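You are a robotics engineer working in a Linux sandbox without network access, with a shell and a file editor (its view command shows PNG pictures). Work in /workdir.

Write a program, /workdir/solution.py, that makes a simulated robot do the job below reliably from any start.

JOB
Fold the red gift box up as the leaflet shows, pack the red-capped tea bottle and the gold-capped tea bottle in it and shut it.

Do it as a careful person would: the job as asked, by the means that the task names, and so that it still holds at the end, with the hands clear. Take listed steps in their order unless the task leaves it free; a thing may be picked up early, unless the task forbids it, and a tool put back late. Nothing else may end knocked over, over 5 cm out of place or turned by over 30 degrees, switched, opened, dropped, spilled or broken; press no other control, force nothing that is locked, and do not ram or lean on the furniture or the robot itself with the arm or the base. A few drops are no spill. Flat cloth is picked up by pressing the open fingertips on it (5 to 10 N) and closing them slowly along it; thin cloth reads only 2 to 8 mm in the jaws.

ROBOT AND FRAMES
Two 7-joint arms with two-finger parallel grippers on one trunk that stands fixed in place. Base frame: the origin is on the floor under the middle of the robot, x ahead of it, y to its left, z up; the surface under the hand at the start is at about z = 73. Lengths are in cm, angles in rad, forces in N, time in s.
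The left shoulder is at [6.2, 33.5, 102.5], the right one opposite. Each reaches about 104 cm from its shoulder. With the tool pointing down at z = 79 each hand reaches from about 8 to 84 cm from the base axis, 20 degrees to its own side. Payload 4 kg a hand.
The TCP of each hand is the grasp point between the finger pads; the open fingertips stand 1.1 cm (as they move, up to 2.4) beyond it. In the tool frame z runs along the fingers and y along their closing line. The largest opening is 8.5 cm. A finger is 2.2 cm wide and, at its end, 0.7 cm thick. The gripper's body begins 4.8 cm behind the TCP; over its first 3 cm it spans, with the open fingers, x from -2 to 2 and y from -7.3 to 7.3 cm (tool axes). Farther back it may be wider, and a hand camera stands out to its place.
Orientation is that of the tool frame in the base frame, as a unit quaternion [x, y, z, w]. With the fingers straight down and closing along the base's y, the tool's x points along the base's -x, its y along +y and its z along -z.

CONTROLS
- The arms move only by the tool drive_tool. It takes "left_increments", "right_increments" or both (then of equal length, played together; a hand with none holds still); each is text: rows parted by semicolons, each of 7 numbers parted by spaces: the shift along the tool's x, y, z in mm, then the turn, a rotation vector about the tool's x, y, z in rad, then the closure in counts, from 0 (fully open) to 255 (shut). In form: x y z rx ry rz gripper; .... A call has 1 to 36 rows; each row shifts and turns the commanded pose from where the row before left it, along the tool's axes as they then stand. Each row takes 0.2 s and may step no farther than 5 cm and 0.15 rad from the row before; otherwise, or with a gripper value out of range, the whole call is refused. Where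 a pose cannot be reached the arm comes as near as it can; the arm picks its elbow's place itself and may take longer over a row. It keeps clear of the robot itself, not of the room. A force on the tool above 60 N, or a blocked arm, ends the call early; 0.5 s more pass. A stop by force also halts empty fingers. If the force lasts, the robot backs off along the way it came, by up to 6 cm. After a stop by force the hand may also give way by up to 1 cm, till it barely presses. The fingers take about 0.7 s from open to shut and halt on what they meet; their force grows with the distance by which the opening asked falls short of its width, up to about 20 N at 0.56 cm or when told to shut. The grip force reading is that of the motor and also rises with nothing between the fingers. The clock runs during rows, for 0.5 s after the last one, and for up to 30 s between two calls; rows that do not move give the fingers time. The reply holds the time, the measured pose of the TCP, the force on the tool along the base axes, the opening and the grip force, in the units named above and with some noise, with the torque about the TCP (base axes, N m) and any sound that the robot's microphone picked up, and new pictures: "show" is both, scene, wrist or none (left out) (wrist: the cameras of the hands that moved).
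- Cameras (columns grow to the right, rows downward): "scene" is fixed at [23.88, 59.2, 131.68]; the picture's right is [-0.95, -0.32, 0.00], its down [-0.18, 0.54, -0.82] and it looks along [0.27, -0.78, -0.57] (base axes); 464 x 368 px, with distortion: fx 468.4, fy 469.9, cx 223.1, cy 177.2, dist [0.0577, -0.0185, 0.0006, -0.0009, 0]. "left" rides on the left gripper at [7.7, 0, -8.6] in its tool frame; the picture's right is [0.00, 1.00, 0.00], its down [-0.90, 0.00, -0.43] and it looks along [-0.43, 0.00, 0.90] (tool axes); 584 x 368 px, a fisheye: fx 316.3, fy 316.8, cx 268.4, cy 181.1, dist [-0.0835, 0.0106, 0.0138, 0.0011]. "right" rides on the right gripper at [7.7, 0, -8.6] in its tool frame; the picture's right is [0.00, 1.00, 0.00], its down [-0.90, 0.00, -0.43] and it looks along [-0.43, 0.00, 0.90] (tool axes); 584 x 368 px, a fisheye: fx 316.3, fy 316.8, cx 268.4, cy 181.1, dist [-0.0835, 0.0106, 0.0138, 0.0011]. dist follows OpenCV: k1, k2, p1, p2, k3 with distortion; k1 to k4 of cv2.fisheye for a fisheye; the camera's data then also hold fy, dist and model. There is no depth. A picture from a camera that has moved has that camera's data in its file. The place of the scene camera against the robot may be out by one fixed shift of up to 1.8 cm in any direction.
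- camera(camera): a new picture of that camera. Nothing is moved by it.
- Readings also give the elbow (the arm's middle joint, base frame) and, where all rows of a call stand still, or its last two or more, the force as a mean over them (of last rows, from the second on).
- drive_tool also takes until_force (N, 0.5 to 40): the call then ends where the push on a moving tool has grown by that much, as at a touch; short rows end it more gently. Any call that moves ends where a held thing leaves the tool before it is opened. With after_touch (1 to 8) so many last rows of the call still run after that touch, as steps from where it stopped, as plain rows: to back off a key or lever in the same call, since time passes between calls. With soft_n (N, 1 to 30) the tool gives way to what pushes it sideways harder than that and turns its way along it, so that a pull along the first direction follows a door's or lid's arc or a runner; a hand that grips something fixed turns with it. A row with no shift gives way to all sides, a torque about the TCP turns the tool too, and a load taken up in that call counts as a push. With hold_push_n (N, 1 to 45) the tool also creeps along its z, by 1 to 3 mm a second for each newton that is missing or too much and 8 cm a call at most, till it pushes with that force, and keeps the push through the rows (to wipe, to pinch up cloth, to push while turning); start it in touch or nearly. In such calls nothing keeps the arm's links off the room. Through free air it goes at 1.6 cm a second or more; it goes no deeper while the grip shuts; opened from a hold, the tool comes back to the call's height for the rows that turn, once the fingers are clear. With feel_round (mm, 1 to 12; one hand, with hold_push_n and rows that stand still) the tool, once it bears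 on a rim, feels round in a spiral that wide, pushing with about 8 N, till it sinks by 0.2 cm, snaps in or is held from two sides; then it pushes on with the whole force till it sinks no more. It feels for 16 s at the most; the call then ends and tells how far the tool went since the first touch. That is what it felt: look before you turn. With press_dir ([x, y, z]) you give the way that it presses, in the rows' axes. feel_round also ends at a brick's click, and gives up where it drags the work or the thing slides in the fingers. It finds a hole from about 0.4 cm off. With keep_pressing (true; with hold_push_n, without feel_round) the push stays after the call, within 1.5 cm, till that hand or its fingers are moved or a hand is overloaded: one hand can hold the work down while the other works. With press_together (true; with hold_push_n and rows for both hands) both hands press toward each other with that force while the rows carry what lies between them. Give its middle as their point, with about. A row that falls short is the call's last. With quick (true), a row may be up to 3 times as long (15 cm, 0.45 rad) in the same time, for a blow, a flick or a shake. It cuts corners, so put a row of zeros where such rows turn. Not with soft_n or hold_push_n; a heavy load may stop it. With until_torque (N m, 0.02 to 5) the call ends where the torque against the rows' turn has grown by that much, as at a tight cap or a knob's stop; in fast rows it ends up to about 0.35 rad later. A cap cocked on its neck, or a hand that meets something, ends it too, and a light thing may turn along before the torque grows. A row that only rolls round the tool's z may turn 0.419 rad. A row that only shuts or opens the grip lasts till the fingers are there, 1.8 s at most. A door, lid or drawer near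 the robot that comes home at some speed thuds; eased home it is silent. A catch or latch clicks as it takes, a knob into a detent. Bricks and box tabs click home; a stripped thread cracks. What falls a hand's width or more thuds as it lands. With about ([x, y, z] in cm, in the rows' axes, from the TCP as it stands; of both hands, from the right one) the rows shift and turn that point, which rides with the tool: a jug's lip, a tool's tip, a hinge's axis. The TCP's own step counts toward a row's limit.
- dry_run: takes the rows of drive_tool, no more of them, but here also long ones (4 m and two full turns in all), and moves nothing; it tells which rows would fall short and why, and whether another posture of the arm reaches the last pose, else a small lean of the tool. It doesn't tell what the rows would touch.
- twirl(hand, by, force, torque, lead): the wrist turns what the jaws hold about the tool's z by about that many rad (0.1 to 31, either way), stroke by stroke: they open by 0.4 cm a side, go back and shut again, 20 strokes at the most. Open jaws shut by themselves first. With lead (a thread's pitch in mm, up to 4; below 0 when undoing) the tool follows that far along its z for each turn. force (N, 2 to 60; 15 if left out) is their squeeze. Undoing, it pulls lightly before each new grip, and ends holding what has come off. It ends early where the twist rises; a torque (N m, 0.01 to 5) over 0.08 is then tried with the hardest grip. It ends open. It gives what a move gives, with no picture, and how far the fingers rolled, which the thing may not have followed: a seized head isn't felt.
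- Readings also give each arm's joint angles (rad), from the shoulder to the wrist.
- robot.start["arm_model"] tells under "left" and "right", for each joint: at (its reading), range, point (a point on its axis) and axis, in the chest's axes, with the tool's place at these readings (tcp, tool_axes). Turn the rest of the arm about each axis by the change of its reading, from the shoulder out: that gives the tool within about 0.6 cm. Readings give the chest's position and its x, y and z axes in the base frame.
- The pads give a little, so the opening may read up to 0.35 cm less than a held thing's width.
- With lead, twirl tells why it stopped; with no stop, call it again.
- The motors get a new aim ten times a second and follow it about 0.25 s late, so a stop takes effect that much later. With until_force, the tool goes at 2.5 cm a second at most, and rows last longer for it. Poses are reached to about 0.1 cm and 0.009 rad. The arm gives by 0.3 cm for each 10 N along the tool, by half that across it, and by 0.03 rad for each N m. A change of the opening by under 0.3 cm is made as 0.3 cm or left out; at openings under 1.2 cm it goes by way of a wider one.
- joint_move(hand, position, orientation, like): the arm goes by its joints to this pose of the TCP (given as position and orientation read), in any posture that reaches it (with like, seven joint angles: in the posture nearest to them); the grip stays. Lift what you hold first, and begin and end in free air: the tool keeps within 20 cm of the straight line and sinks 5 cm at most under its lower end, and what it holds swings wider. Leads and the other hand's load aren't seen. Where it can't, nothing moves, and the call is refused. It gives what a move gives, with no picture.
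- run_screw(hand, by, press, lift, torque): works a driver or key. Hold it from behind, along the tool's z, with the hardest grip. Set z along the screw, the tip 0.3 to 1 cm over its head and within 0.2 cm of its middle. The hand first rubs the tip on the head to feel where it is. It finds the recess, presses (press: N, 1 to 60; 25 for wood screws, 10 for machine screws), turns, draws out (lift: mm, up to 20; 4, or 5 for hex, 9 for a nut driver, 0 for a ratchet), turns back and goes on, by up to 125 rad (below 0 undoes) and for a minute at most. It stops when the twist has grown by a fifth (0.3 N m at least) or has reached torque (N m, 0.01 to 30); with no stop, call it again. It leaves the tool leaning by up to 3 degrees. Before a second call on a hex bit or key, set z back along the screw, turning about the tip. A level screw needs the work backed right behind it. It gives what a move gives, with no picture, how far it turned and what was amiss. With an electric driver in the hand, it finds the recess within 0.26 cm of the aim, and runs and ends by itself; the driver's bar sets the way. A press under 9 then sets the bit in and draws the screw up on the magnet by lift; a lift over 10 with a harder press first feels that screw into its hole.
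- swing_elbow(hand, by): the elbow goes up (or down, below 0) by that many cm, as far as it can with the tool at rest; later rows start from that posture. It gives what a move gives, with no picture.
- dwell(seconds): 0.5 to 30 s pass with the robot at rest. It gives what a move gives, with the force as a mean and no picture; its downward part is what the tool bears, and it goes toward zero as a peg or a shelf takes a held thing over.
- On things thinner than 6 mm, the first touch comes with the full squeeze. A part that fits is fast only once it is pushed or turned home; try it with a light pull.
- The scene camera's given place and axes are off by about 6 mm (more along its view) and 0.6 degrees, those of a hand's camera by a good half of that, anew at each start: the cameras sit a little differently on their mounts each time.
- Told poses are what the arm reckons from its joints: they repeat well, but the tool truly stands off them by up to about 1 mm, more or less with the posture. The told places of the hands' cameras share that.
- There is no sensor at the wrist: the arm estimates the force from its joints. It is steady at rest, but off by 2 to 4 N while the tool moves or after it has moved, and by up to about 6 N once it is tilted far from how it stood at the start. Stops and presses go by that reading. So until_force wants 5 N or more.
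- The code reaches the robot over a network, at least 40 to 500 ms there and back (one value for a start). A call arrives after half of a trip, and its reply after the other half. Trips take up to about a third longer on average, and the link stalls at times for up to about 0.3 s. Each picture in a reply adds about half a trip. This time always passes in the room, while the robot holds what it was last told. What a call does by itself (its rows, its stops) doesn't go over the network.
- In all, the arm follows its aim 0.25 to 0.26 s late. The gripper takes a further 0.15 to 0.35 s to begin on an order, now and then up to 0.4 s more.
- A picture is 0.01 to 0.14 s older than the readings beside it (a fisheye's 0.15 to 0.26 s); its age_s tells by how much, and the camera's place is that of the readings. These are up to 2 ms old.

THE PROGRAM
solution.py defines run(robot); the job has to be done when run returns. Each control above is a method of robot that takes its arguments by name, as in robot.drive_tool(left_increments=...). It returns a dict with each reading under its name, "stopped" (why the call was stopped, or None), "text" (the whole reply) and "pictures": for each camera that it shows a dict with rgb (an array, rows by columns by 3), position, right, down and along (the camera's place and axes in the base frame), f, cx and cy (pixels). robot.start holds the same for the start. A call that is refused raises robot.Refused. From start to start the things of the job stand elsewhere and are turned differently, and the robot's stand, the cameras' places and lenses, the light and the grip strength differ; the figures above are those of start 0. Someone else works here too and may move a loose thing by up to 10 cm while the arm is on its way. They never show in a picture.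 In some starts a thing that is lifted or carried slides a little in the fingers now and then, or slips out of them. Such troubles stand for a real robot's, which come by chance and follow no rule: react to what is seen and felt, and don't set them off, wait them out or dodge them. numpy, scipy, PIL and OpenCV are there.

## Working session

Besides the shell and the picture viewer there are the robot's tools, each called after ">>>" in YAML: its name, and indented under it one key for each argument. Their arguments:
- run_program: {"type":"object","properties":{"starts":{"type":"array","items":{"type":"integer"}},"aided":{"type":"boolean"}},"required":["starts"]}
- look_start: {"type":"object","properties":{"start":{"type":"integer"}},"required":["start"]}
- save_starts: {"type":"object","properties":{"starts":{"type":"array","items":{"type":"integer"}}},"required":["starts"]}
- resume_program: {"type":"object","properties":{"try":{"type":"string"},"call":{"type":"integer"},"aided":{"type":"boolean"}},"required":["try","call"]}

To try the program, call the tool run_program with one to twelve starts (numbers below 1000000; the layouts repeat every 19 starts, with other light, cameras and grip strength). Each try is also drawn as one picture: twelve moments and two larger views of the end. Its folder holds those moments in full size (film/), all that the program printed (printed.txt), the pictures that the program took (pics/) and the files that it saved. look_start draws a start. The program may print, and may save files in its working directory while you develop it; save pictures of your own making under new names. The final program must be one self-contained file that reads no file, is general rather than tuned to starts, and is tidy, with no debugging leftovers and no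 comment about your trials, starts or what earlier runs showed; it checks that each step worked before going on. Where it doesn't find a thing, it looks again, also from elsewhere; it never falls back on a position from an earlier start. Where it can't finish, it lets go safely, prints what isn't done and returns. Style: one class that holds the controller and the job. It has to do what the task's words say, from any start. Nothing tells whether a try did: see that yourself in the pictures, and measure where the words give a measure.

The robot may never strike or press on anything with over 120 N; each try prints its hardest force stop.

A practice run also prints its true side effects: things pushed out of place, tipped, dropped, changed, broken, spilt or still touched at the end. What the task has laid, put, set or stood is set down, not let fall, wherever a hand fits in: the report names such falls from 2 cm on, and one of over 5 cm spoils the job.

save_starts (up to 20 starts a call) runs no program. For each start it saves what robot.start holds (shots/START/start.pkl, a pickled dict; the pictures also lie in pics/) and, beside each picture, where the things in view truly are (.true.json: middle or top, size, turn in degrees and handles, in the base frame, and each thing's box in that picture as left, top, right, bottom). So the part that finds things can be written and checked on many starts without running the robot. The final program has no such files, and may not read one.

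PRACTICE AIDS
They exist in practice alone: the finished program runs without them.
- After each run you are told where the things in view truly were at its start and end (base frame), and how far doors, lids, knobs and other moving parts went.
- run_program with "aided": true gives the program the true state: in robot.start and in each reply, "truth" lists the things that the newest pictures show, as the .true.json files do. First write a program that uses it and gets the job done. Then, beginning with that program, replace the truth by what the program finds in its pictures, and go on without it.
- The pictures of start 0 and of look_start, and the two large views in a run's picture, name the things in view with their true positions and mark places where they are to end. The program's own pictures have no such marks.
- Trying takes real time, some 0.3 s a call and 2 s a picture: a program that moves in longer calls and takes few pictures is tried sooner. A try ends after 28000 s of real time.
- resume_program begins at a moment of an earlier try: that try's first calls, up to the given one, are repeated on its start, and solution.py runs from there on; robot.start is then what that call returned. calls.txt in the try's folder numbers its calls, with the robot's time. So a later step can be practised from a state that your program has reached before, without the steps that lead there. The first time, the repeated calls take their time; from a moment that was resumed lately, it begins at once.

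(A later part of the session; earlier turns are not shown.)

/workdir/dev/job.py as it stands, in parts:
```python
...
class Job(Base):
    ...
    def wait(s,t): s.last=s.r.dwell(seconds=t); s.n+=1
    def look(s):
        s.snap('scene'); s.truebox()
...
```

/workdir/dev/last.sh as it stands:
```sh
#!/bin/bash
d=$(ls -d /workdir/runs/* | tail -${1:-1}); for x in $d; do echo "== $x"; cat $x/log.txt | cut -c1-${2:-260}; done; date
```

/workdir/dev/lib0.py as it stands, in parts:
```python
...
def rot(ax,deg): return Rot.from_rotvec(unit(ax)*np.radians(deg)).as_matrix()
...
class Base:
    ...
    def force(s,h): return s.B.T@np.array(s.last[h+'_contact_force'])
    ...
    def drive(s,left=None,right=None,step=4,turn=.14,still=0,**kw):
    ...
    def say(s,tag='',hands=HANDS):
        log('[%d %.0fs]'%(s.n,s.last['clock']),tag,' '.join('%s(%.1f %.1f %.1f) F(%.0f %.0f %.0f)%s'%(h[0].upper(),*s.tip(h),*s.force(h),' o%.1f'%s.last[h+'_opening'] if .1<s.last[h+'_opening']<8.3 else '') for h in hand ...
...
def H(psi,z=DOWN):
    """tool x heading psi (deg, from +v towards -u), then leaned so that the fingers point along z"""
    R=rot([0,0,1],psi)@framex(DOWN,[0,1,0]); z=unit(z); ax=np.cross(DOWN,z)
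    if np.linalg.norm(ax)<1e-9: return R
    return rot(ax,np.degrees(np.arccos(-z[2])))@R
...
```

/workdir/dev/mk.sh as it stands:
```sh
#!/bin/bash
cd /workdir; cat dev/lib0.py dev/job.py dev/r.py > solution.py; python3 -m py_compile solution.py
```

View /workdir/pics/a.png

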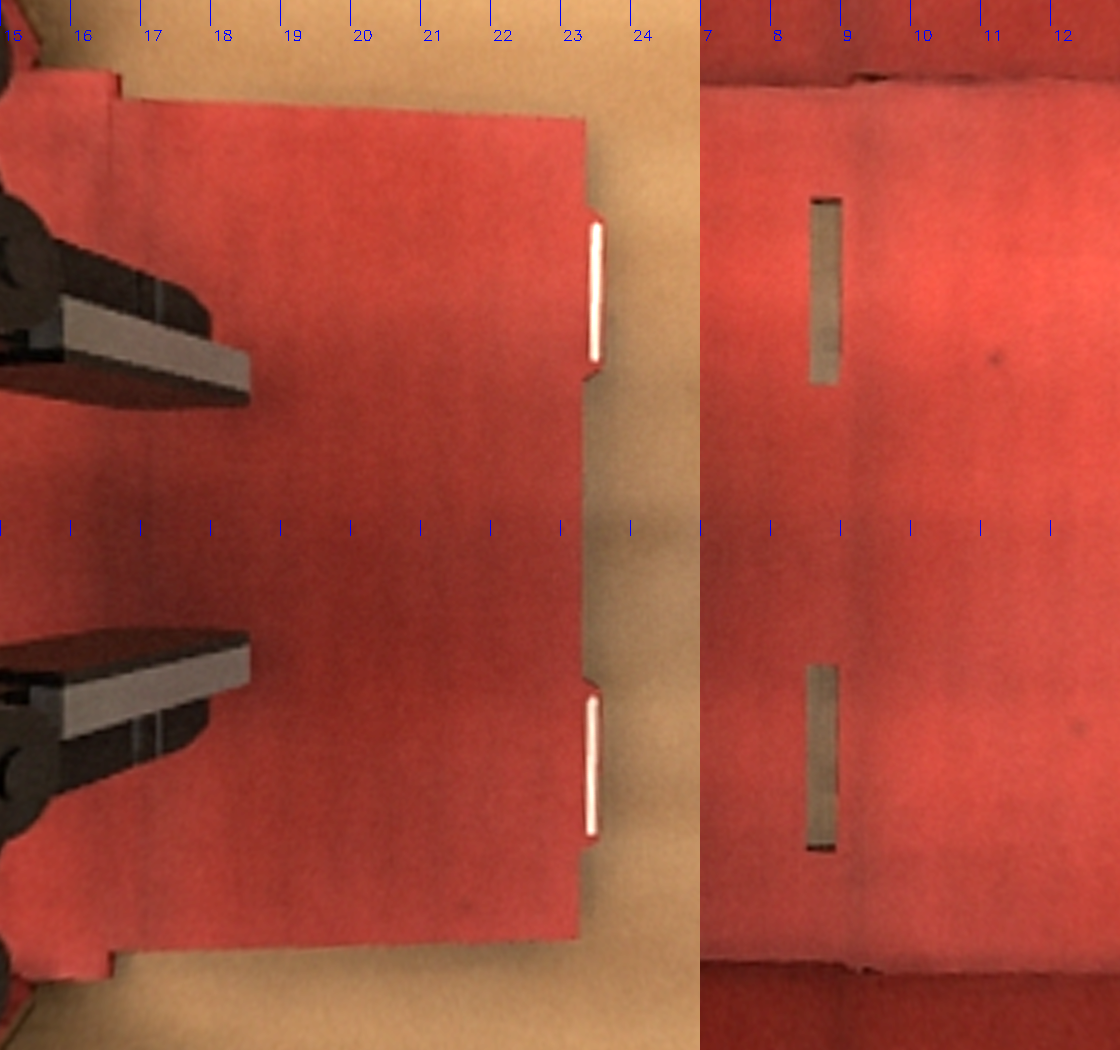

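```bash
cd /workdir; cat > dev/r.py <<'E'
def run(robot):
    j=Job(robot); j.look(); g=1; R=rot(X,38)@H(0)
    K=lambda z,op:j.K([9.28*g,.5,z],R,op)
    j.drive(right=[K(4,3),K(2.2,3)],step=.5,still=1); j.say('start',['right'])
    for z in np.arange(1,-3,-.4):
        j.drive(right=K(z,3),step=.3,still=2); j.say('press%.1f'%z,['right'])
        if j.force('right')[2]>42: break
    j.wait(4); j.say('held',['right'])
    for op in (2,1.3,0):
        j.drive(right=K(z,op),still=4); j.say('op%.1f'%op,['right'])
    for dz in (.4,.8,0,-.3):
        j.drive(right=K(z+dz,0),still=2); j.say('dz%.1f'%dz,['right'])
    j.drive(right=K(z,3),still=3); j.say('open',['right'])
    j.drive(right=K(3.5,3),still=2); j.say('up',['right'])
    j.drive(right=[j.K([9.28*g,-4,9],R,3),j.K([22*g,-4,18],H(0),3)]); j.look(); j.say('end')
E
dev/mk.sh
```

```text
(no output)
```

>>> resume_program:
  try: "030_start5"
  call: 199
  aided: true

```text
start 5: the program ran to its end; ended at 558 s after 18 calls; force stops 0; side effects: gift box left front ear is still touched; gift box left back ear is still touched; picture: runs/034_start5/film.png
truly, at the start (base frame, cm): red gift box middle [44.6, -0.3, 73.1], turned -62.0 degrees; red-capped tea bottle middle [37.5, 29.9, 80.3], turned -120.0 degrees; red gift box inside top [45.0, -0.1, 73.3], turned -62.0 degrees; gold-capped tea bottle middle [44.8, -33.6, 80.3], turned 114.0 degrees; gold bottle cap middle [44.8, -33.6, 87.2], turned 114.0 degrees; red bottle cap middle [37.5, 29.9, 87.2], turned -120.0 degrees; red gift box right inner wall middle [54.2, -18.2, 73.1], turned to 0.0 degrees (shut 90.0, open 0.0); red gift box right wall top middle [52.5, -15.0, 73.1], turned to 0.0 degrees (shut 90.0, open 0.0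); red gift box left back ear middle [47.5, 15.2, 73.1], turned to 0.0 degrees (shut 90.0, open 0.0); red gift box left lid wing middle [57.0, 18.9, 73.1], turned to 0.0 degrees (shut 90.0, open 0.0); red gift box right outer wall middle [50.8, -11.8, 73.1], turned to 0.0 degrees (shut 90.0, open 0.0); red gift box right front ear middle [41.7, -15.9, 73.1], turned to -0.0 degrees (shut 90.0, open 0.0); red gift box back wall middle [53.5, 4.4, 73.1], turned to -0.0 degrees (shut 90.0, open 0.0); red gift box lid middle [62.2, 9.1, 73.1], turned to -0.0 degrees (shut 90.0, open 0.0); red gift box left outer wall middle [38.4, 11.1, 73.1], turned to 0.0 degrees (shut 90.0, open 0.0); red gift box left wall top middle [36.7, 14.4, 73.1], turned to 0.0 degrees (shut 90.0, open 0.0)
truly, at the end (base frame, cm): red gift box middle [50.3, 0.0, 73.2], turned -89.0 degrees; red-capped tea bottle middle [60.1, 43.1, 80.3], turned -120.0 degrees; red gift box inside top [50.7, 0.0, 73.3], turned -89.0 degrees; gold-capped tea bottle middle [59.9, -43.1, 80.3], turned 114.0 degrees; red gift box left front ear middle [46.6, 9.4, 76.3], turned to 87.0 degrees (shut 90.0, open 0.0); red gift box left back ear middle [54.1, 9.6, 76.6], turned to 85.8 degrees (shut 90.0, open 0.0); red gift box left outer wall middle [50.1, 13.0, 73.2], turned to 0.2 degrees (shut 90.0, open 0.0); red gift box left wall top middle [50.1, 16.7, 73.2], turned to -0.0 degrees (shut 90.0, open 0.0); red gift box front wall middle [43.7, -0.1, 76.5], turned to 91.4 degrees (shut 90.0, open 0.0); red gift box back wall middle [57.3, 0.1, 76.5], turned to 85.9 degrees (shut 90.0, open 0.0); red gift box left inner wall middle [50.0, 20.3, 73.2], turned to -0.0 degrees (shut 90.0, open 0.0); red gift box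 left lid wing middle [61.6, 8.6, 85.6], turned to 92.7 degrees (shut 90.0, open 0.0); red gift box lid middle [63.0, 0.2, 83.4], turned to -53.2 degrees (shut 90.0, open 0.0); red gift box right inner wall middle [50.5, -8.1, 77.1], turned to 103.6 degrees (shut 90.0, open 0.0); red gift box right wall top middle [50.5, -9.4, 80.0], turned to 58.1 degrees (shut 90.0, open 0.0); red gift box right front ear middle [46.9, -9.4, 76.3], turned to 89.6 degrees (shut 90.0, open 0.0)
truly, parts that move: red gift box right inner wall turns from 90 (shut) to 0 (open) degrees: 0 at the start, 0 to 120.2 on the way, 103.6 at the end; red gift box right wall top turns from 90 (shut) to 0 (open) degrees: 0 at the start, 0 to 78.5 on the way, 58.1 at the end; red gift box left back ear turns from 90 (shut) to 0 (open) degrees: 0 at the start, 0 to 86.5 on the way, 85.8 at the end; red gift box left lid wing turns from 90 (shut) to 0 (open) degrees: 0 at the start, 0 to 92.7 on the way, 92.7 at the end; red gift box right outer wall turns from 90 (shut) to 0 (open) degrees: 0 at the start, 0 to 90.4 on the way, 89.2 at the end; red gift box right front ear turns from 90 (shut) to 0 (open) degrees: -0 at the start, -0 to 90.6 on the way, 89.6 at the end; red gift box back wall turns from 90 (shut) to 0 (open) degrees: -0 at the start, -0 to 85.9 on the way, 85.9 at the end; red gift box lid turns from 90 (shut) to 0 (open) degrees: -0 at the start, -53.2 to -0 on the way, -53.2 at the end
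```

```bash
/workdir/dev/last.sh
```

```text
== /workdir/runs/034_start5
[2 532s] start R(9.2 0.4 2.4) F(1 -1 7) o3.0 | @50.3,0.0,-89 Lbear=86 Lfear=88 Rbear=90 Rfear=90 Rin=120 Rout=90 Rtop=47 bwall=86 fwall=91
[3 534s] press1.0 R(9.1 0.4 2.1) F(3 -4 24) o3.0 | Rin=95 Rtop=73
[4 535s] press0.6 R(9.1 0.4 2.0) F(4 -6 33) o3.0 | Rin=93 Rtop=74
[5 536s] press0.2 R(9.1 0.4 2.0) F(6 -8 41) o3.0 | Rin=92 Rtop=75
[6 538s] press-0.2 R(9.1 0.4 1.9) F(7 -9 47) o3.0 | Rin=91 Rout=89 Rtop=76
[7 542s] held R(9.1 0.4 2.0) F(7 -9 47) o3.0 | 
[8 544s] op2.0 R(8.8 0.5 1.9) F(3 -7 44) o2.1 | Rbear=91 Rin=89 Rout=90 Rtop=78
[9 546s] op1.3 R(8.8 0.5 1.9) F(3 -7 42) o2.1 | Rin=91
[10 548s] op0.0 R(8.8 0.5 1.9) F(3 -8 42) o2.0 | Rin=92 Rtop=77
[11 549s] dz0.4 R(8.8 0.5 1.9) F(1 -6 37) o2.0 | 
[12 550s] dz0.8 R(8.8 0.5 1.9) F(-0 -4 28) o2.0 | Rbear=90 Rin=93 Rtop=76
[13 552s] dz0.0 R(8.8 0.5 1.9) F(3 -7 43) o1.9 | 
[14 553s] dz-0.3 R(8.8 0.5 1.9) F(4 -8 50) o1.9 | @50.4,0.0,-89 Rin=94
[15 554s] open R(8.9 0.5 1.9) F(4 -8 47) o3.0 | Rin=93
[16 555s] up R(9.3 0.5 3.6) F(1 -1 2) o3.0 | Rin=102 Rout=89 Rtop=62
[18 558s] end L(-7.0 -0.1 6.4) F(0 -1 26) o2.2 R(22.0 -4.1 18.1) F(-1 0 0) o3.0 | @50.3,0.0,-89 Lwing=93 Rin=104 Rtop=58 lid=-53
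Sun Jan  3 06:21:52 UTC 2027
```

```bash
cd /workdir && ls && ls dev && cat dev/lib0.py && cat dev/job.py && cat dev/r.py && cat dev/mk.sh dev/last.sh
```

```text
__pycache__
dev
pics
runs
shots
solution.py
start0
cam.py
crease.py
e1.py
job.py
kin.py
last.sh
lay.py
lib0.py
mk.sh
mont.py
r.py
sim.py
st_back.pkl
t1.py
t2.py
t3.py
import numpy as np, cv2, time, re
from scipy.spatial.transform import Rotation as Rot
np.set_printoptions(precision=2,suppress=True,linewidth=200)
HANDS=('left','right')
def unit(v): v=np.asarray(v,float); return v/np.linalg.norm(v)
def frame(z,y):
    z=unit(z); y=np.asarray(y,float); y=unit(y-z*(y@z)); return np.column_stack([np.cross(y,z),y,z])
def framex(z,x):
    z=unit(z); x=np.asarray(x,float); x=unit(x-z*(x@z)); return np.column_stack([x,np.cross(z,x),z])
def rot(ax,deg): return Rot.from_rotvec(unit(ax)*np.radians(deg)).as_matrix()
def reach(op): return 1.1-4.4+np.sqrt(5.75**2-(op/2-0.56)**2)
def counts(op): return int(np.clip(round(255*(1-op/8.52)),0,255))
SH={'red gift box ':'','left ':'L','right ':'R','front ':'f','back ':'b','outer wall':'out','inner wall':'in','wall top':'top','lid wing':'wing',' flap':''}
def log(*a):
    with open('log.txt','a') as f: print(*a,file=f)
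class Base:
    def __init__(s,robot):
        s.r=robot; s.last=robot.start; s.grip={h:counts(s.last[h+'_opening']) for h in HANDS}
        for h in HANDS:
            if s.grip[h]>235: s.grip[h]=255
            if s.grip[h]<5: s.grip[h]=0
        s.cmd={h:s.pose(h) for h in HANDS}; s.n=0; s.carrying=False
        s.O=np.array([0,0,73.]); s.B=np.eye(3)
    def truebox(s):
        for t in s.last.get('truth',[]):
            if t['name']=='red gift box':
                s.O=np.array([t['centre'][0],t['centre'][1],73.]); s.B=rot([0,0,1],t['yaw'])
    def pose(s,h):
        return np.array(s.last[h+'_position'],float),Rot.from_quat(s.last[h+'_orientation']).as_matrix()
    def tip(s,h):
        p,R=s.pose(h); return s.B.T@(p+R[:,2]*reach(s.last[h+'_opening'])-s.O)
    def force(s,h): return s.B.T@np.array(s.last[h+'_contact_force'])
    def K(s,tip,R,op=0,off=(0,0,0)):
        """key: fingertip middle (plus off, tool axes) at tip, box frame"""
        Rw=s.B@R; return (s.O+s.B@np.asarray(tip,float)-Rw@(np.array(off,float)+[0,0,reach(op)]),Rw,counts(op))
    def drive(s,left=None,right=None,step=4,turn=.14,still=0,**kw):
        keys={h:k for h,k in zip(HANDS,(left,right)) if k is not None}
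        keys={h:(k if isinstance(k,list) else [k]) for h,k in keys.items()}
        m=max(len(k) for k in keys.values()); cur={h:s.cmd[h] for h in keys}; dense={h:[] for h in keys}
        for i in range(m):
            tg={h:k[min(i,len(k)-1)] for h,k in keys.items()}; n=1
            for h in keys:
                fine=[between(h,cur[h][1],tg[h][1],t) for t in np.linspace(0,1,9)]
                swing=8*max(Rot.from_matrix(a.T@b).magnitude() for a,b in zip(fine,fine[1:]))
                n=max(n,int(np.ceil(np.linalg.norm(tg[h][0]-cur[h][0])/step-1e-6)),int(np.ceil(swing/turn-1e-6)))
            for h in keys:
                for j in range(1,n+1):
                    dense[h].append((cur[h][0]+(tg[h][0]-cur[h][0])*j/n,between(h,cur[h][1],tg[h][1],j/n),tg[h][2]))
                cur[h]=tg[h][:2]
        for h in keys: dense[h]+=[dense[h][-1]]*still
        N=len(dense[h]); i=0
        while i<N:
            args={}
            for h in keys:
                p,R=s.origin(h); rows=[]
                for q,Q,g in dense[h][i:i+36]:
                    rows.append(' '.join('%.4f'%v for v in list(R.T@(q-p)*10)+list(Rot.from_matrix(R.T@Q).as_rotvec()))+' %d'%g); p,R=q,Q
                args[h+'_increments']='; '.join(rows); s.cmd[h]=(p,R); s.grip[h]=g
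            k=dict(kw)
            if i+36<N: k.pop('show',None)
            s.last=s.r.drive_tool(**args,**k); s.n+=1; i+=36
            lost='left the tool' in (s.last['stopped'] or '')
            for l in s.last['text'].split('\n'):
                if not l.startswith(('left_','right_','clock','chest','left joints allow','right joints allow','stops so far')) and not (lost and not s.carrying): log('   !',l[:250])
            if s.last['stopped'] or any(a in kw for a in ('hold_push_n','soft_n')):
                for h in keys: s.cmd[h]=s.pose(h)
            if 'out of reach' in s.last['text']: s.say('ABORT'); s.joints(); raise SystemError('reach')
            if lost and not s.carrying:
                row=i-36+int(re.search(r'row (\d+)',s.last['text']).group(1))-1
                return s.drive(**{h:dense[h][row:] for h in keys},step=step,turn=turn,**kw)
            if s.last['stopped']: break
        return s.last
    def origin(s,h): return s.cmd[h]
    def sync(s,h): s.cmd[h]=s.pose(h)
    def joints(s): log('   joints',s.last['left_joint angles'],s.last['right_joint angles'],s.last['left_elbow'],s.last['right_elbow'])
    def home(s):
        for h,sg in (('left',1),('right',-1)):
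            R=framex(DOWN,[1,0,0]); p=np.array([45,30*sg,105.])
            s.last=s.r.joint_move(hand=h,position=list(p),orientation=list(Rot.from_matrix(R).as_quat()),like=[-.2,.4,-.4,1.5,.15,1.3,-.5]); s.n+=1
            s.cmd[h]=(p,R); s.say('home',[h])
        s.joints()
    def angles(s):
        out=[]; seen=s.__dict__.setdefault('seen',{})
        for t in s.last.get('truth',[]):
            n=t['name']
            if 'now' in t and 'gift' in n:
                for a,b in SH.items(): n=n.replace(a,b)
                if abs(t['now']-seen.get(n,0))>(0.4 if abs(t['now'])<5 else .9): out.append(('%s=%.0f' if abs(t['now'])>10 else '%s=%.1f')%(n,t['now'])); seen[n]=t['now']
            elif n=='red gift box':
                x='@%.1f,%.1f,%.0f%s'%(*t['centre'][:2],t['yaw'],' t%.0f'%t['tilt'] if t['tilt']>.5 else '')
                if x!=seen.get('box'): out.append(x); seen['box']=x
        return ' '.join(sorted(out))
    def say(s,tag='',hands=HANDS):
        log('[%d %.0fs]'%(s.n,s.last['clock']),tag,' '.join('%s(%.1f %.1f %.1f) F(%.0f %.0f %.0f)%s'%(h[0].upper(),*s.tip(h),*s.force(h),' o%.1f'%s.last[h+'_opening'] if .1<s.last[h+'_opening']<8.3 else '') for h in hands),'|',s.angles())
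    def snap(s,cam='scene'):
        r=s.r.camera(camera=cam); s.n+=1
        s.last={**s.last,**r}; return r['pictures'][cam]
DOWN=[0,0,-1]

def H(psi,z=DOWN):
    """tool x heading psi (deg, from +v towards -u), then leaned so that the fingers point along z"""
    R=rot([0,0,1],psi)@framex(DOWN,[0,1,0]); z=unit(z); ax=np.cross(DOWN,z)
    if np.linalg.norm(ax)<1e-9: return R
    return rot(ax,np.degrees(np.arccos(-z[2])))@R
def lean(deg,u,v):
    d=unit([u,v,0]); return d*np.sin(np.radians(deg))+np.array(DOWN)*np.cos(np.radians(deg))
def between(h,A,B,t):
    """orientation part of the way from A to B; the camera never swings through the wrist's stop"""
    mid=-60 if h=='right' else -120
    def heading(R):
        x=H(0,R[:,2]).T@R[:,0]; return mid+(np.degrees(np.arctan2(-x[1],x[0]))-mid+180)%360-180
    return H((1-t)*heading(A)+t*heading(B),(1-t)*A[:,2]+t*B[:,2])
MID=.14
X,Y,Z=np.eye(3)
SIDE={1:'right',-1:'left'}
def hinge(P,pivot,axis,deg):
    """fold the point P[0] and the directions P[1:]"""
    M=rot(axis,deg); P=np.array(P,float)@M.T; P[0]+=np.array(pivot)-M@pivot; return P
def tips(op): return np.array([(a*1.1,b*(op/2+.72),0) for a in(-1,1) for b in(-1,1)]+[(a*.7,b*(op/2+1.3),-.55) for a in(-1,1) for b in(-1,1)])
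def wrap(a): return (a+180)%360-180
def tilt(u,v):
    """direction of the fingers when the hand stands off by u, v for each cm of height"""
    return unit([-u,-v,-1])
class Job(Base):
    def shot(s,tag='',views=None):
        if type(s.r).__name__=='Sim': s.r.snap(tag,views)
    def wait(s,t): s.last=s.r.dwell(seconds=t); s.n+=1
    def look(s):
        s.snap('scene'); s.truebox()
    def yaw(s): return np.degrees(np.arctan2(s.B[1,0],s.B[0,0]))
    def touch(s,p,n,R,press=0):
        """shut fingertips against the face through p with outward normal n"""
        return s.K(p+n*(-(tips(0)@R.T@n).min()-press),R)
    def rest(s,h):
        g=1 if h=='right' else -1
        return (np.array([45,-30*g,105.]),framex(DOWN,[1,0,0]),255)
    def up(s,h,z=22):
        p,R=s.cmd[h]; return (np.array([p[0],p[1],max(p[2],73+z)]),R,s.grip[h])
    def hold(s,h,at,R,op,push=1.6,via=()):
        low=-(tips(op)@R.T)[:,2].min()
        P=lambda z:s.K([*at,.28+low+z],R,op)
        s.drive(**{h:[*via,P(12),P(1.5)]},still=1); s.drive(**{h:P(-push)},step=.6,still=1); s.say('hold',[h])
        return P
    def prise(s,h,pivot,inward,radius,R,top=55,pre=1.3,nudge=.4):
        """raise a flap by its free edge"""
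        pivot=np.array([*pivot,MID]); d=np.array([*inward,0.]); axis=np.cross(Z,d)
        def key(a,pre,dz=0):
            edge=pivot+rot(axis,a)@(-d*radius-Z*MID)
            return s.K(edge+d*(pre-1.1)+Z*dz,R)
        first=np.degrees(nudge/radius)
        s.drive(**{h:[key(0,-1.3,8),key(0,-1.3,1)]},still=1)
        s.drive(**{h:[key(0,-1.2,.3),key(0,-1,-.15),key(0,pre-.3,-.12)]},step=.5,still=2)
        s.drive(**{h:key(first,pre-.3)},step=.3,still=2); s.say('nudge',[h])
        s.drive(**{h:key(first,-1)},step=1,still=1); s.say('off',[h])
        s.drive(**{h:[key(0,-1,-.15),key(0,pre,-.12)]},step=.5,still=2); s.say('push',[h])
        for lo,hi in ((0,top/2),(top/2,top)):
            s.drive(**{h:[key(a,pre) for a in np.linspace(lo,hi,7)[1:]]},step=.4,still=1); s.say('lift%d'%hi,[h])
    def flap(s,pivot,inward,R,r,outward=0):
        """keys for shut fingers on the outside of a flap that is hinged on the table"""
        pivot=np.array([*pivot,MID]); d=np.array([*inward,0.]); axis=np.cross(Z,d)
        return lambda a:s.touch(*hinge([pivot-d*r-Z*MID,-Z],pivot,axis,a),rot(axis,-outward*np.clip((a-85)/50,0,1))@R,.2)
    def crease(s,w,pivot,inward,radius,R,top,pre=1.3,outward=0):
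        s.prise(w,pivot,inward,radius,R,pre=pre); s.shot('55')
        key=s.flap(pivot,inward,R,radius-1.4,outward)
        s.drive(**{w:[key(a) for a in np.linspace(85,top,7)]},step=.7); s.wait(6); s.say('over',[w]); s.shot('over')
        out=np.array(pivot)-np.array(inward)*(radius-1)
        s.drive(**{w:[key(a) for a in np.linspace(top,80,5)[1:]]+[s.K([*out,6],R),s.K([*out,14],R)]},step=2); s.say('rest',[w])
    def front(s,g):
        w,h=SIDE[g],SIDE[-g]; Rh=H(0,lean(25,0,-1)); R=H(0); U=5*g
        s.drive(**{h:s.K([0,1.5,20],Rh,8.5),w:s.K([U+6*g,-16,22],R)})
        P=s.hold(h,(0,1.5),Rh,8.5)
        s.crease(w,(U,-6.7),(0,1),6.65,R,136)
        s.drive(**{w:s.K([U+6*g,-13,20],R)}); s.drive(**{h:[P(2),P(20),s.rest(h)]}); s.say('front done')
    def tuck(s):
        Rh=H(0,lean(30,0,1)); R=H(0); U=-4
        s.drive(left=s.K([U-8,30,14],R),right=s.K([8,8,20],Rh,8.5))
        P=s.hold('right',(2.5,18.3),Rh,8.5)
        s.crease('left',(U,26.45),(0,-1),6.05,R,175,outward=20)
        s.drive(left=s.K([-16,26,18],R),right=[P(2),P(14)])
    def wing(s,g):
        w,h=SIDE[g],SIDE[-g]; Rh=H(-90*g,lean(25,g,0)); R=H(-90*g)
        s.drive(**{w:s.K([17*g,21.5,16],R),h:s.K([-9*g,18,16],Rh,7)})
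        P=s.hold(h,(-2*g,18.3),Rh,7)
        s.crease(w,(8.5*g,21.5),(-g,0),5.6,R,158,pre=1.1,outward=20)
        s.drive(**{h:[P(2),P(14)]})
    def carry(s,h,x,y,yaw):
        """slide the box by its front wall"""
        g=1 if h=='right' else -1; O0,y0=s.O.copy(),s.yaw(); turn=wrap(yaw-y0)
        psi=min((90,-90),key=lambda p:max(abs(wrap(y0+t+90+p-35*g)) for t in (0,turn)))
        R=H(psi,lean(8,0,1)); K=lambda r,op:s.K(hinge([(5*g,-6.7-r,MID)],(0,-6.7,MID),-X,82)[0],R,op)
        s.drive(**{h:[K(16,4),K(8,4),K(3,4)]},still=1); s.drive(**{h:K(3,0)}); s.say('grip',[h])
        path=[]
        for t in np.linspace(0,1,9)[1:]:
            s.O=O0+t*(np.array([x,y,73])-O0); s.B=rot(Z,y0+t*turn); path.append(K(3,0))
        s.drive(**{h:path},step=1.5,turn=.06,still=1); s.say('moved',[h])
        s.drive(**{h:K(3,4)}); s.drive(**{h:K(16,4)}); s.look(); s.say('free',[h])
    def back(s):
        U=-2; Rh=H(0,lean(45,-1,0)); fold=lambda P,a:hinge(P,(0,6.7,MID),X,a)
        def grip(a,op,r=2.6):
            p=fold([(U,26.45,MID)],a)[0]; t=rot(X,8+.72*a)
            return s.K(p+t@Z*r,t@H(90),op)
        s.drive(left=grip(0,4,14),right=s.K([18,-1,18],Rh))
        s.drive(left=[grip(0,4,8),grip(0,4)],still=1); s.drive(left=grip(0,0)); s.say('grip',['left']); s.shot('grip')
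        P=s.hold('right',(14,0),Rh,0)
        for lo,hi in ((0,25),(25,60)):
            s.drive(left=[grip(a,0) for a in np.linspace(lo,hi,6)[1:]],step=1.5,still=1); s.say('lift',['left'])
        s.shot('lifted'); s.wait(3)
        s.drive(left=[grip(a,0) for a in (45,35,28)],step=2,still=1); s.drive(left=grip(28,4)); s.drive(left=grip(28,4,12)); s.say('let go',['left'])
        R=H(0); key=lambda a,r:s.touch(*fold([(U,6.7+r,0),-Z],a),R,0)
        s.drive(left=[s.K([U,24,22],R),s.K([U,28,18],R),s.K([U,28,2],R)]); s.shot('behind')
        edge=lambda a:s.K(fold([(U,26.6,0)],a)[0]+[0,.8,-3],R)
        s.drive(left=[edge(a) for a in (15,22,30,42,55,70,85)],step=1.5,still=1); s.say('85',['left']); s.shot('85')
        s.drive(left=[key(a,r) for a,r in ((105,17),(120,15),(130,12),(136,9))],step=1.5); s.wait(6); s.say('over',['left']); s.shot('over')
        s.drive(left=[key(a,r) for a,r in ((130,12),(120,15),(105,17),(90,17))]+[edge(70),edge(62)],step=2.5); s.say('back',['left'])
        s.drive(left=s.K([-22,18,24],R),right=[P(2),s.K([22,-1,18],Rh)]); s.drive(left=s.rest('left')); s.say('back done'); s.shot('done')
    def thing(s,name):
        return np.array([t['centre'] for t in s.last['truth'] if t['name']==name][0])
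    def park(s,h,at,to):
        g=1 if h=='right' else -1
        def key(p,z,op):
            d=np.array(p[:2])-[6,-33.5*g]; R=H(-90,lean(np.clip((np.linalg.norm(d)-55)*1.5,0,45),1,0))
            return (np.array([p[0],p[1],73+14.3+z])-R[:,2]*0.6,R,counts(op))
        s.drive(**{h:[key(at,12,8.5),key(at,5,8.5),key(at,0,8.5)]},still=1); s.drive(**{h:key(at,0,0)}); s.say('cap',[h])
        a=key(at,0,0); b=lambda z,op=0:(a[0]+[*(np.array(to)-at[:2]),z],a[1],counts(op))
        s.drive(**{h:[(a[0]+[0,0,.8],*a[1:]),b(.8)]},step=2,still=2); s.say('carried',[h])
        s.drive(**{h:b(0)},step=.4,still=1); s.drive(**{h:b(0,8.5)}); s.drive(**{h:b(14,8.5)})
    def ear(s,g,e,wall,top=153):
        w=SIDE[g]
        def key(a,off=0,up=0):
            p,n=hinge([(g*(9.3+4.8),e*(6.7+2.3),0),-Z],(g*9.3,0,MID),np.cross(Z,[-g,0,0]),a)
            p,n=hinge([p,n],(0,e*6.7,MID),np.cross(Z,[0,-e,0]),wall)
            at=lambda *v:np.interp(a,[0,90,155],v)
            R=H(-g*at(0,80,100 if e>0 else 80),tilt(g*at(.35,.65,.85),e*at(.22,.05,-.22)))
            return s.touch(p+Z*up,n,R,.1-off)
        s.drive(**{w:[key(0,5,10),key(0,4,0),key(0,2,0)]},still=1); s.shot('start')
        s.drive(**{w:[key(a) for a in np.linspace(0,90,7)]},step=.8); s.say('90',[w]); s.shot('90')
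        s.drive(**{w:[key(a) for a in np.linspace(90,top,6)[1:]]},step=.8); s.wait(6); s.say('over',[w]); s.shot('over')
        s.drive(**{w:[key(a) for a in np.linspace(top,85,5)[1:]]+[key(80,2),key(80,4,9)]},step=2); s.say('rest',[w])
    def ears(s,g):
        w,h=SIDE[g],SIDE[-g]; Rh=H(-90*g,lean(18,g,0))
        s.drive(**{w:s.K([20*g,0,22],H(-60*g,tilt(.3*g,0))),h:s.K([-9*g,-1,24],Rh,6)})
        P=s.hold(h,(-3*g,-.5),Rh,6)
        s.ear(g,1,72); s.ear(g,-1,76)
        s.drive(**{h:[P(2),P(14)]})
    def inner(s,g):
        w,h=SIDE[g],SIDE[-g]; Rh=H(90*g,lean(3,g,0)); R=H(-90*g)
        s.drive(**{w:s.K([27*g,0,16],R),h:[s.K([-2*g,-6,24],H(0),7),s.K([10*g,-2,16],Rh,7)]})
        P=s.hold(h,(11.9*g,0),Rh,7); s.joints()
        pivot=(16.6*g,0); s.prise(w,pivot,(-g,0),6.95,R,top=40); s.shot('40')
        key=lambda a:s.touch(*hinge([(g*22.1,0,0),-Z],(*pivot,MID),-g*Y,a),H(-90*g,lean(np.interp(a,[40,60,90,110],[0,15,35,42]),-g,0)),.2)
        s.drive(**{w:[key(a) for a in (60,75,90,100,112)]},step=.7); s.wait(5); s.say('over',[w]); s.shot('over')
        s.drive(**{w:[key(90),key(60),s.K([26*g,0,5],R),s.K([28*g,0,16],R)]},step=2); s.say('rest',[w])
        s.drive(**{h:[P(2),P(14)]})
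    def outer(s,g):
        w,h=SIDE[g],SIDE[-g]; Rh=H(-90*g,lean(18,g,0)); R=H(-90*g)
        s.drive(**{h:[s.K([0,-6,24],H(0),6),s.K([-9*g,-2,24],Rh,6)]})
        P=s.hold(h,(-3.5*g,-.5),Rh,6)
        key=lambda a:s.touch(*hinge([(g*21.8,0,0),-Z],(16.6*g,0,.14+.35*a/180),-g*Y,a),H(-90*g,lean(15,-g,0)),.2)
        s.drive(**{w:[s.K([25*g,0,4],R),key(50)]},still=1)
        s.drive(**{w:[key(a) for a in np.linspace(70,170,7)]},step=.8); s.wait(6); s.say('over',[w]); s.shot('over')
        s.drive(**{w:[key(a) for a in (150,125,100,85)]+[s.K([19.5*g,0,3],R)]},step=2); s.say('rest',[w])
        fold=lambda P,a:hinge(P,(9.62*g,0,MID),-g*Y,a)
        edge=lambda a,pre:s.K(fold([(16.85*g,0,0)],a)[0]+g*(1.1-pre)*X,R)
        s.drive(**{w:[edge(0,-1),edge(0,.9)]},step=.5,still=2); s.say('push',[w])
        s.drive(**{w:[edge(a,pre) for a,pre in ((8,1),(16,1),(24,1),(32,1),(45,1.2))]},step=.4,still=1); s.say('45',[w]); s.shot('45')
        push=lambda a:s.touch(*fold([(g*15,0,0),-Z],a),H(-90*g,lean(np.interp(a,[50,85],[5,25]),-g,0)),.1)
        s.drive(**{w:[push(a) for a in (62,72,80)]},step=.6); s.wait(5); s.say('up',[w]); s.shot('up')
        s.drive(**{w:[push(70),push(50),s.K([22*g,0,5],R),s.K([25*g,0,9],R)]},step=2); s.say('rest',[w])
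        return P
    def brace(s,g,push=1.3):
        """pull front and back wall upright by the ears of side g"""
        h=SIDE[g]; R=H(90*g,lean(78,-g,0)); off=(-1.1,0,-2)
        def key(a,dz):
            v,z=hinge([(0,6.7+5.85,MID+4.7)],(0,6.7,MID),X,a)[0][1:]
            return s.K([9.5*g,0,z+dz],R,2*(v-.72),off)
        s.drive(**{h:[s.K([18*g,-2,20],H(90*g,lean(40,-g,0)),8.3),s.K([14*g,0,12],R,8.3,off),key(70,1.5)]},still=1); s.shot('above')
        s.drive(**{h:key(70,-.4)},step=.5,still=1); s.say('ears',[h])
        s.drive(**{h:[key(a,-.5) for a in np.linspace(73,91,7)]+[key(91,-push)]},step=.5,still=2); s.say('brace',[h]); s.shot('brace'); s.joints()
        return key
    def flip(s,h,top=95):
        """fold the lid back"""
        def key(a,off=0):
            p,n=hinge([(0,6.56,12.8),-Y],(0,6.7,6.85),-X,a)
            return s.touch(p,n,H(0,lean(np.interp(a,[0,top],[62,15]),0,1)),.1-off)
        s.drive(**{h:[s.K([8,-10,20],H(0,lean(40,0,1))),key(0,8),key(0,1.5)]},still=1); s.shot('lid')
        for lo,hi in ((0,25),(25,55),(55,top)):
            s.drive(**{h:[key(a) for a in np.linspace(lo,hi,4)]},step=.8,until_force=18); s.say('flip%d'%hi,[h]); s.shot('flip')
            if s.last['stopped']: break
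        s.wait(6); s.say('over',[h])
        s.drive(**{h:[key(a) for a in np.linspace(hi,30,5)]+[key(30,6),s.K([14,-6,20],H(0,lean(30,0,1)))]},step=2); s.say('rest',[h]); s.shot('rest')
    def roll(s,g,back=30):
        w=SIDE[g]; V=-1.2; fold=lambda P,a:hinge(P,(9.62*g,0,MID),-g*Y,a)
        def key(u,z,t,op,b=0):
            return s.K([g*u,V,z],rot(X,b*back)@H(0,lean(t,-g,0)),op,off=(0,g*op/2,0))
        def wall(a,r,t,b=0):
            p=fold([(g*(9.62+r),0,0)],a)[0]; return key(g*p[0],p[2],t,8.5,b)
        def both(a,r,z,b):
            top=np.interp(a,[135,180],[0,75]); ridge=hinge([(9.62,0,7.54)],(9.62,0,6.85),-Y,top)[0]
            p=hinge([ridge-Z*r,-X],ridge,Y,180-a); q=p[0]+p[1]*MID
            d=np.array([9.72-q[0],(q[2]-z)/np.cos(np.radians(b*back))]); return key(9.72,z,np.degrees(np.arctan2(d[1],d[0])),np.linalg.norm(d),b)
        s.drive(**{w:[key(26,16,30,8.5),key(26,7,45,8.5),key(19,3.6,50,8.5),wall(45,5.4,50)]},still=1); s.say('open',[w]); s.shot('open')
        s.drive(**{w:[wall(*a) for a in ((60,5.2,50,.15),(75,5,48,.3),(89,4.6,45,.5))]},step=.7,still=1); s.say('90',[w]); s.shot('90'); s.joints()
        for a in ((90,4.8,4.6,.7),(105,4.8,4.3,.8),(120,4.6,4,.9),(135,4.4,3.8,1),(150,4.2,3.6,1),(170,4,3.2,1)):
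            s.drive(**{w:both(*a)},step=.5,turn=.08,still=2,until_force=30); s.say('roll%d'%a[0],[w])
            if a[0] in(120,150): s.shot('roll%d'%a[0])
        R=rot(X,back)@H(0)
        s.drive(**{w:s.K([9.28*g,V,2.9],R,0)},step=.5,still=3); s.say('squeeze',[w]); s.shot('squeeze'); s.joints(); s.snap('scene')
        s.drive(**{w:s.K([9.28*g,V,2.3],R,0)},step=.3,still=3); s.say('pull',[w])
        s.drive(**{w:s.K([9.28*g,V,2.6],R,3)},still=2); s.say('open',[w])
        s.drive(**{w:[s.K([9.28*g,V-3,9],R,3),s.K([22*g,-4,18],H(0),3)]}); s.say('done',[w])
    def side(s,g):
        s.inner(g); P=s.outer(g); s.drive(**{SIDE[-g]:[P(2),P(14)],SIDE[g]:s.K([20*g,-6,20],H(0))}); s.brace(-g); s.flip(SIDE[g]); s.roll(g)
def run(robot):
    j=Job(robot); j.look(); g=1; R=rot(X,38)@H(0)
    K=lambda z,op:j.K([9.28*g,.5,z],R,op)
    j.drive(right=[K(4,3),K(2.2,3)],step=.5,still=1); j.say('start',['right'])
    for z in np.arange(1,-3,-.4):
        j.drive(right=K(z,3),step=.3,still=2); j.say('press%.1f'%z,['right'])
        if j.force('right')[2]>42: break
    j.wait(4); j.say('held',['right'])
    for op in (2,1.3,0):
        j.drive(right=K(z,op),still=4); j.say('op%.1f'%op,['right'])
    for dz in (.4,.8,0,-.3):
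        j.drive(right=K(z+dz,0),still=2); j.say('dz%.1f'%dz,['right'])
    j.drive(right=K(z,3),still=3); j.say('open',['right'])
    j.drive(right=K(3.5,3),still=2); j.say('up',['right'])
    j.drive(right=[j.K([9.28*g,-4,9],R,3),j.K([22*g,-4,18],H(0),3)]); j.look(); j.say('end')
#!/bin/bash
cd /workdir; cat dev/lib0.py dev/job.py dev/r.py > solution.py; python3 -m py_compile solution.py
#!/bin/bash
d=$(ls -d /workdir/runs/* | tail -${1:-1}); for x in $d; do echo "== $x"; cat $x/log.txt | cut -c1-${2:-260}; done; date
```

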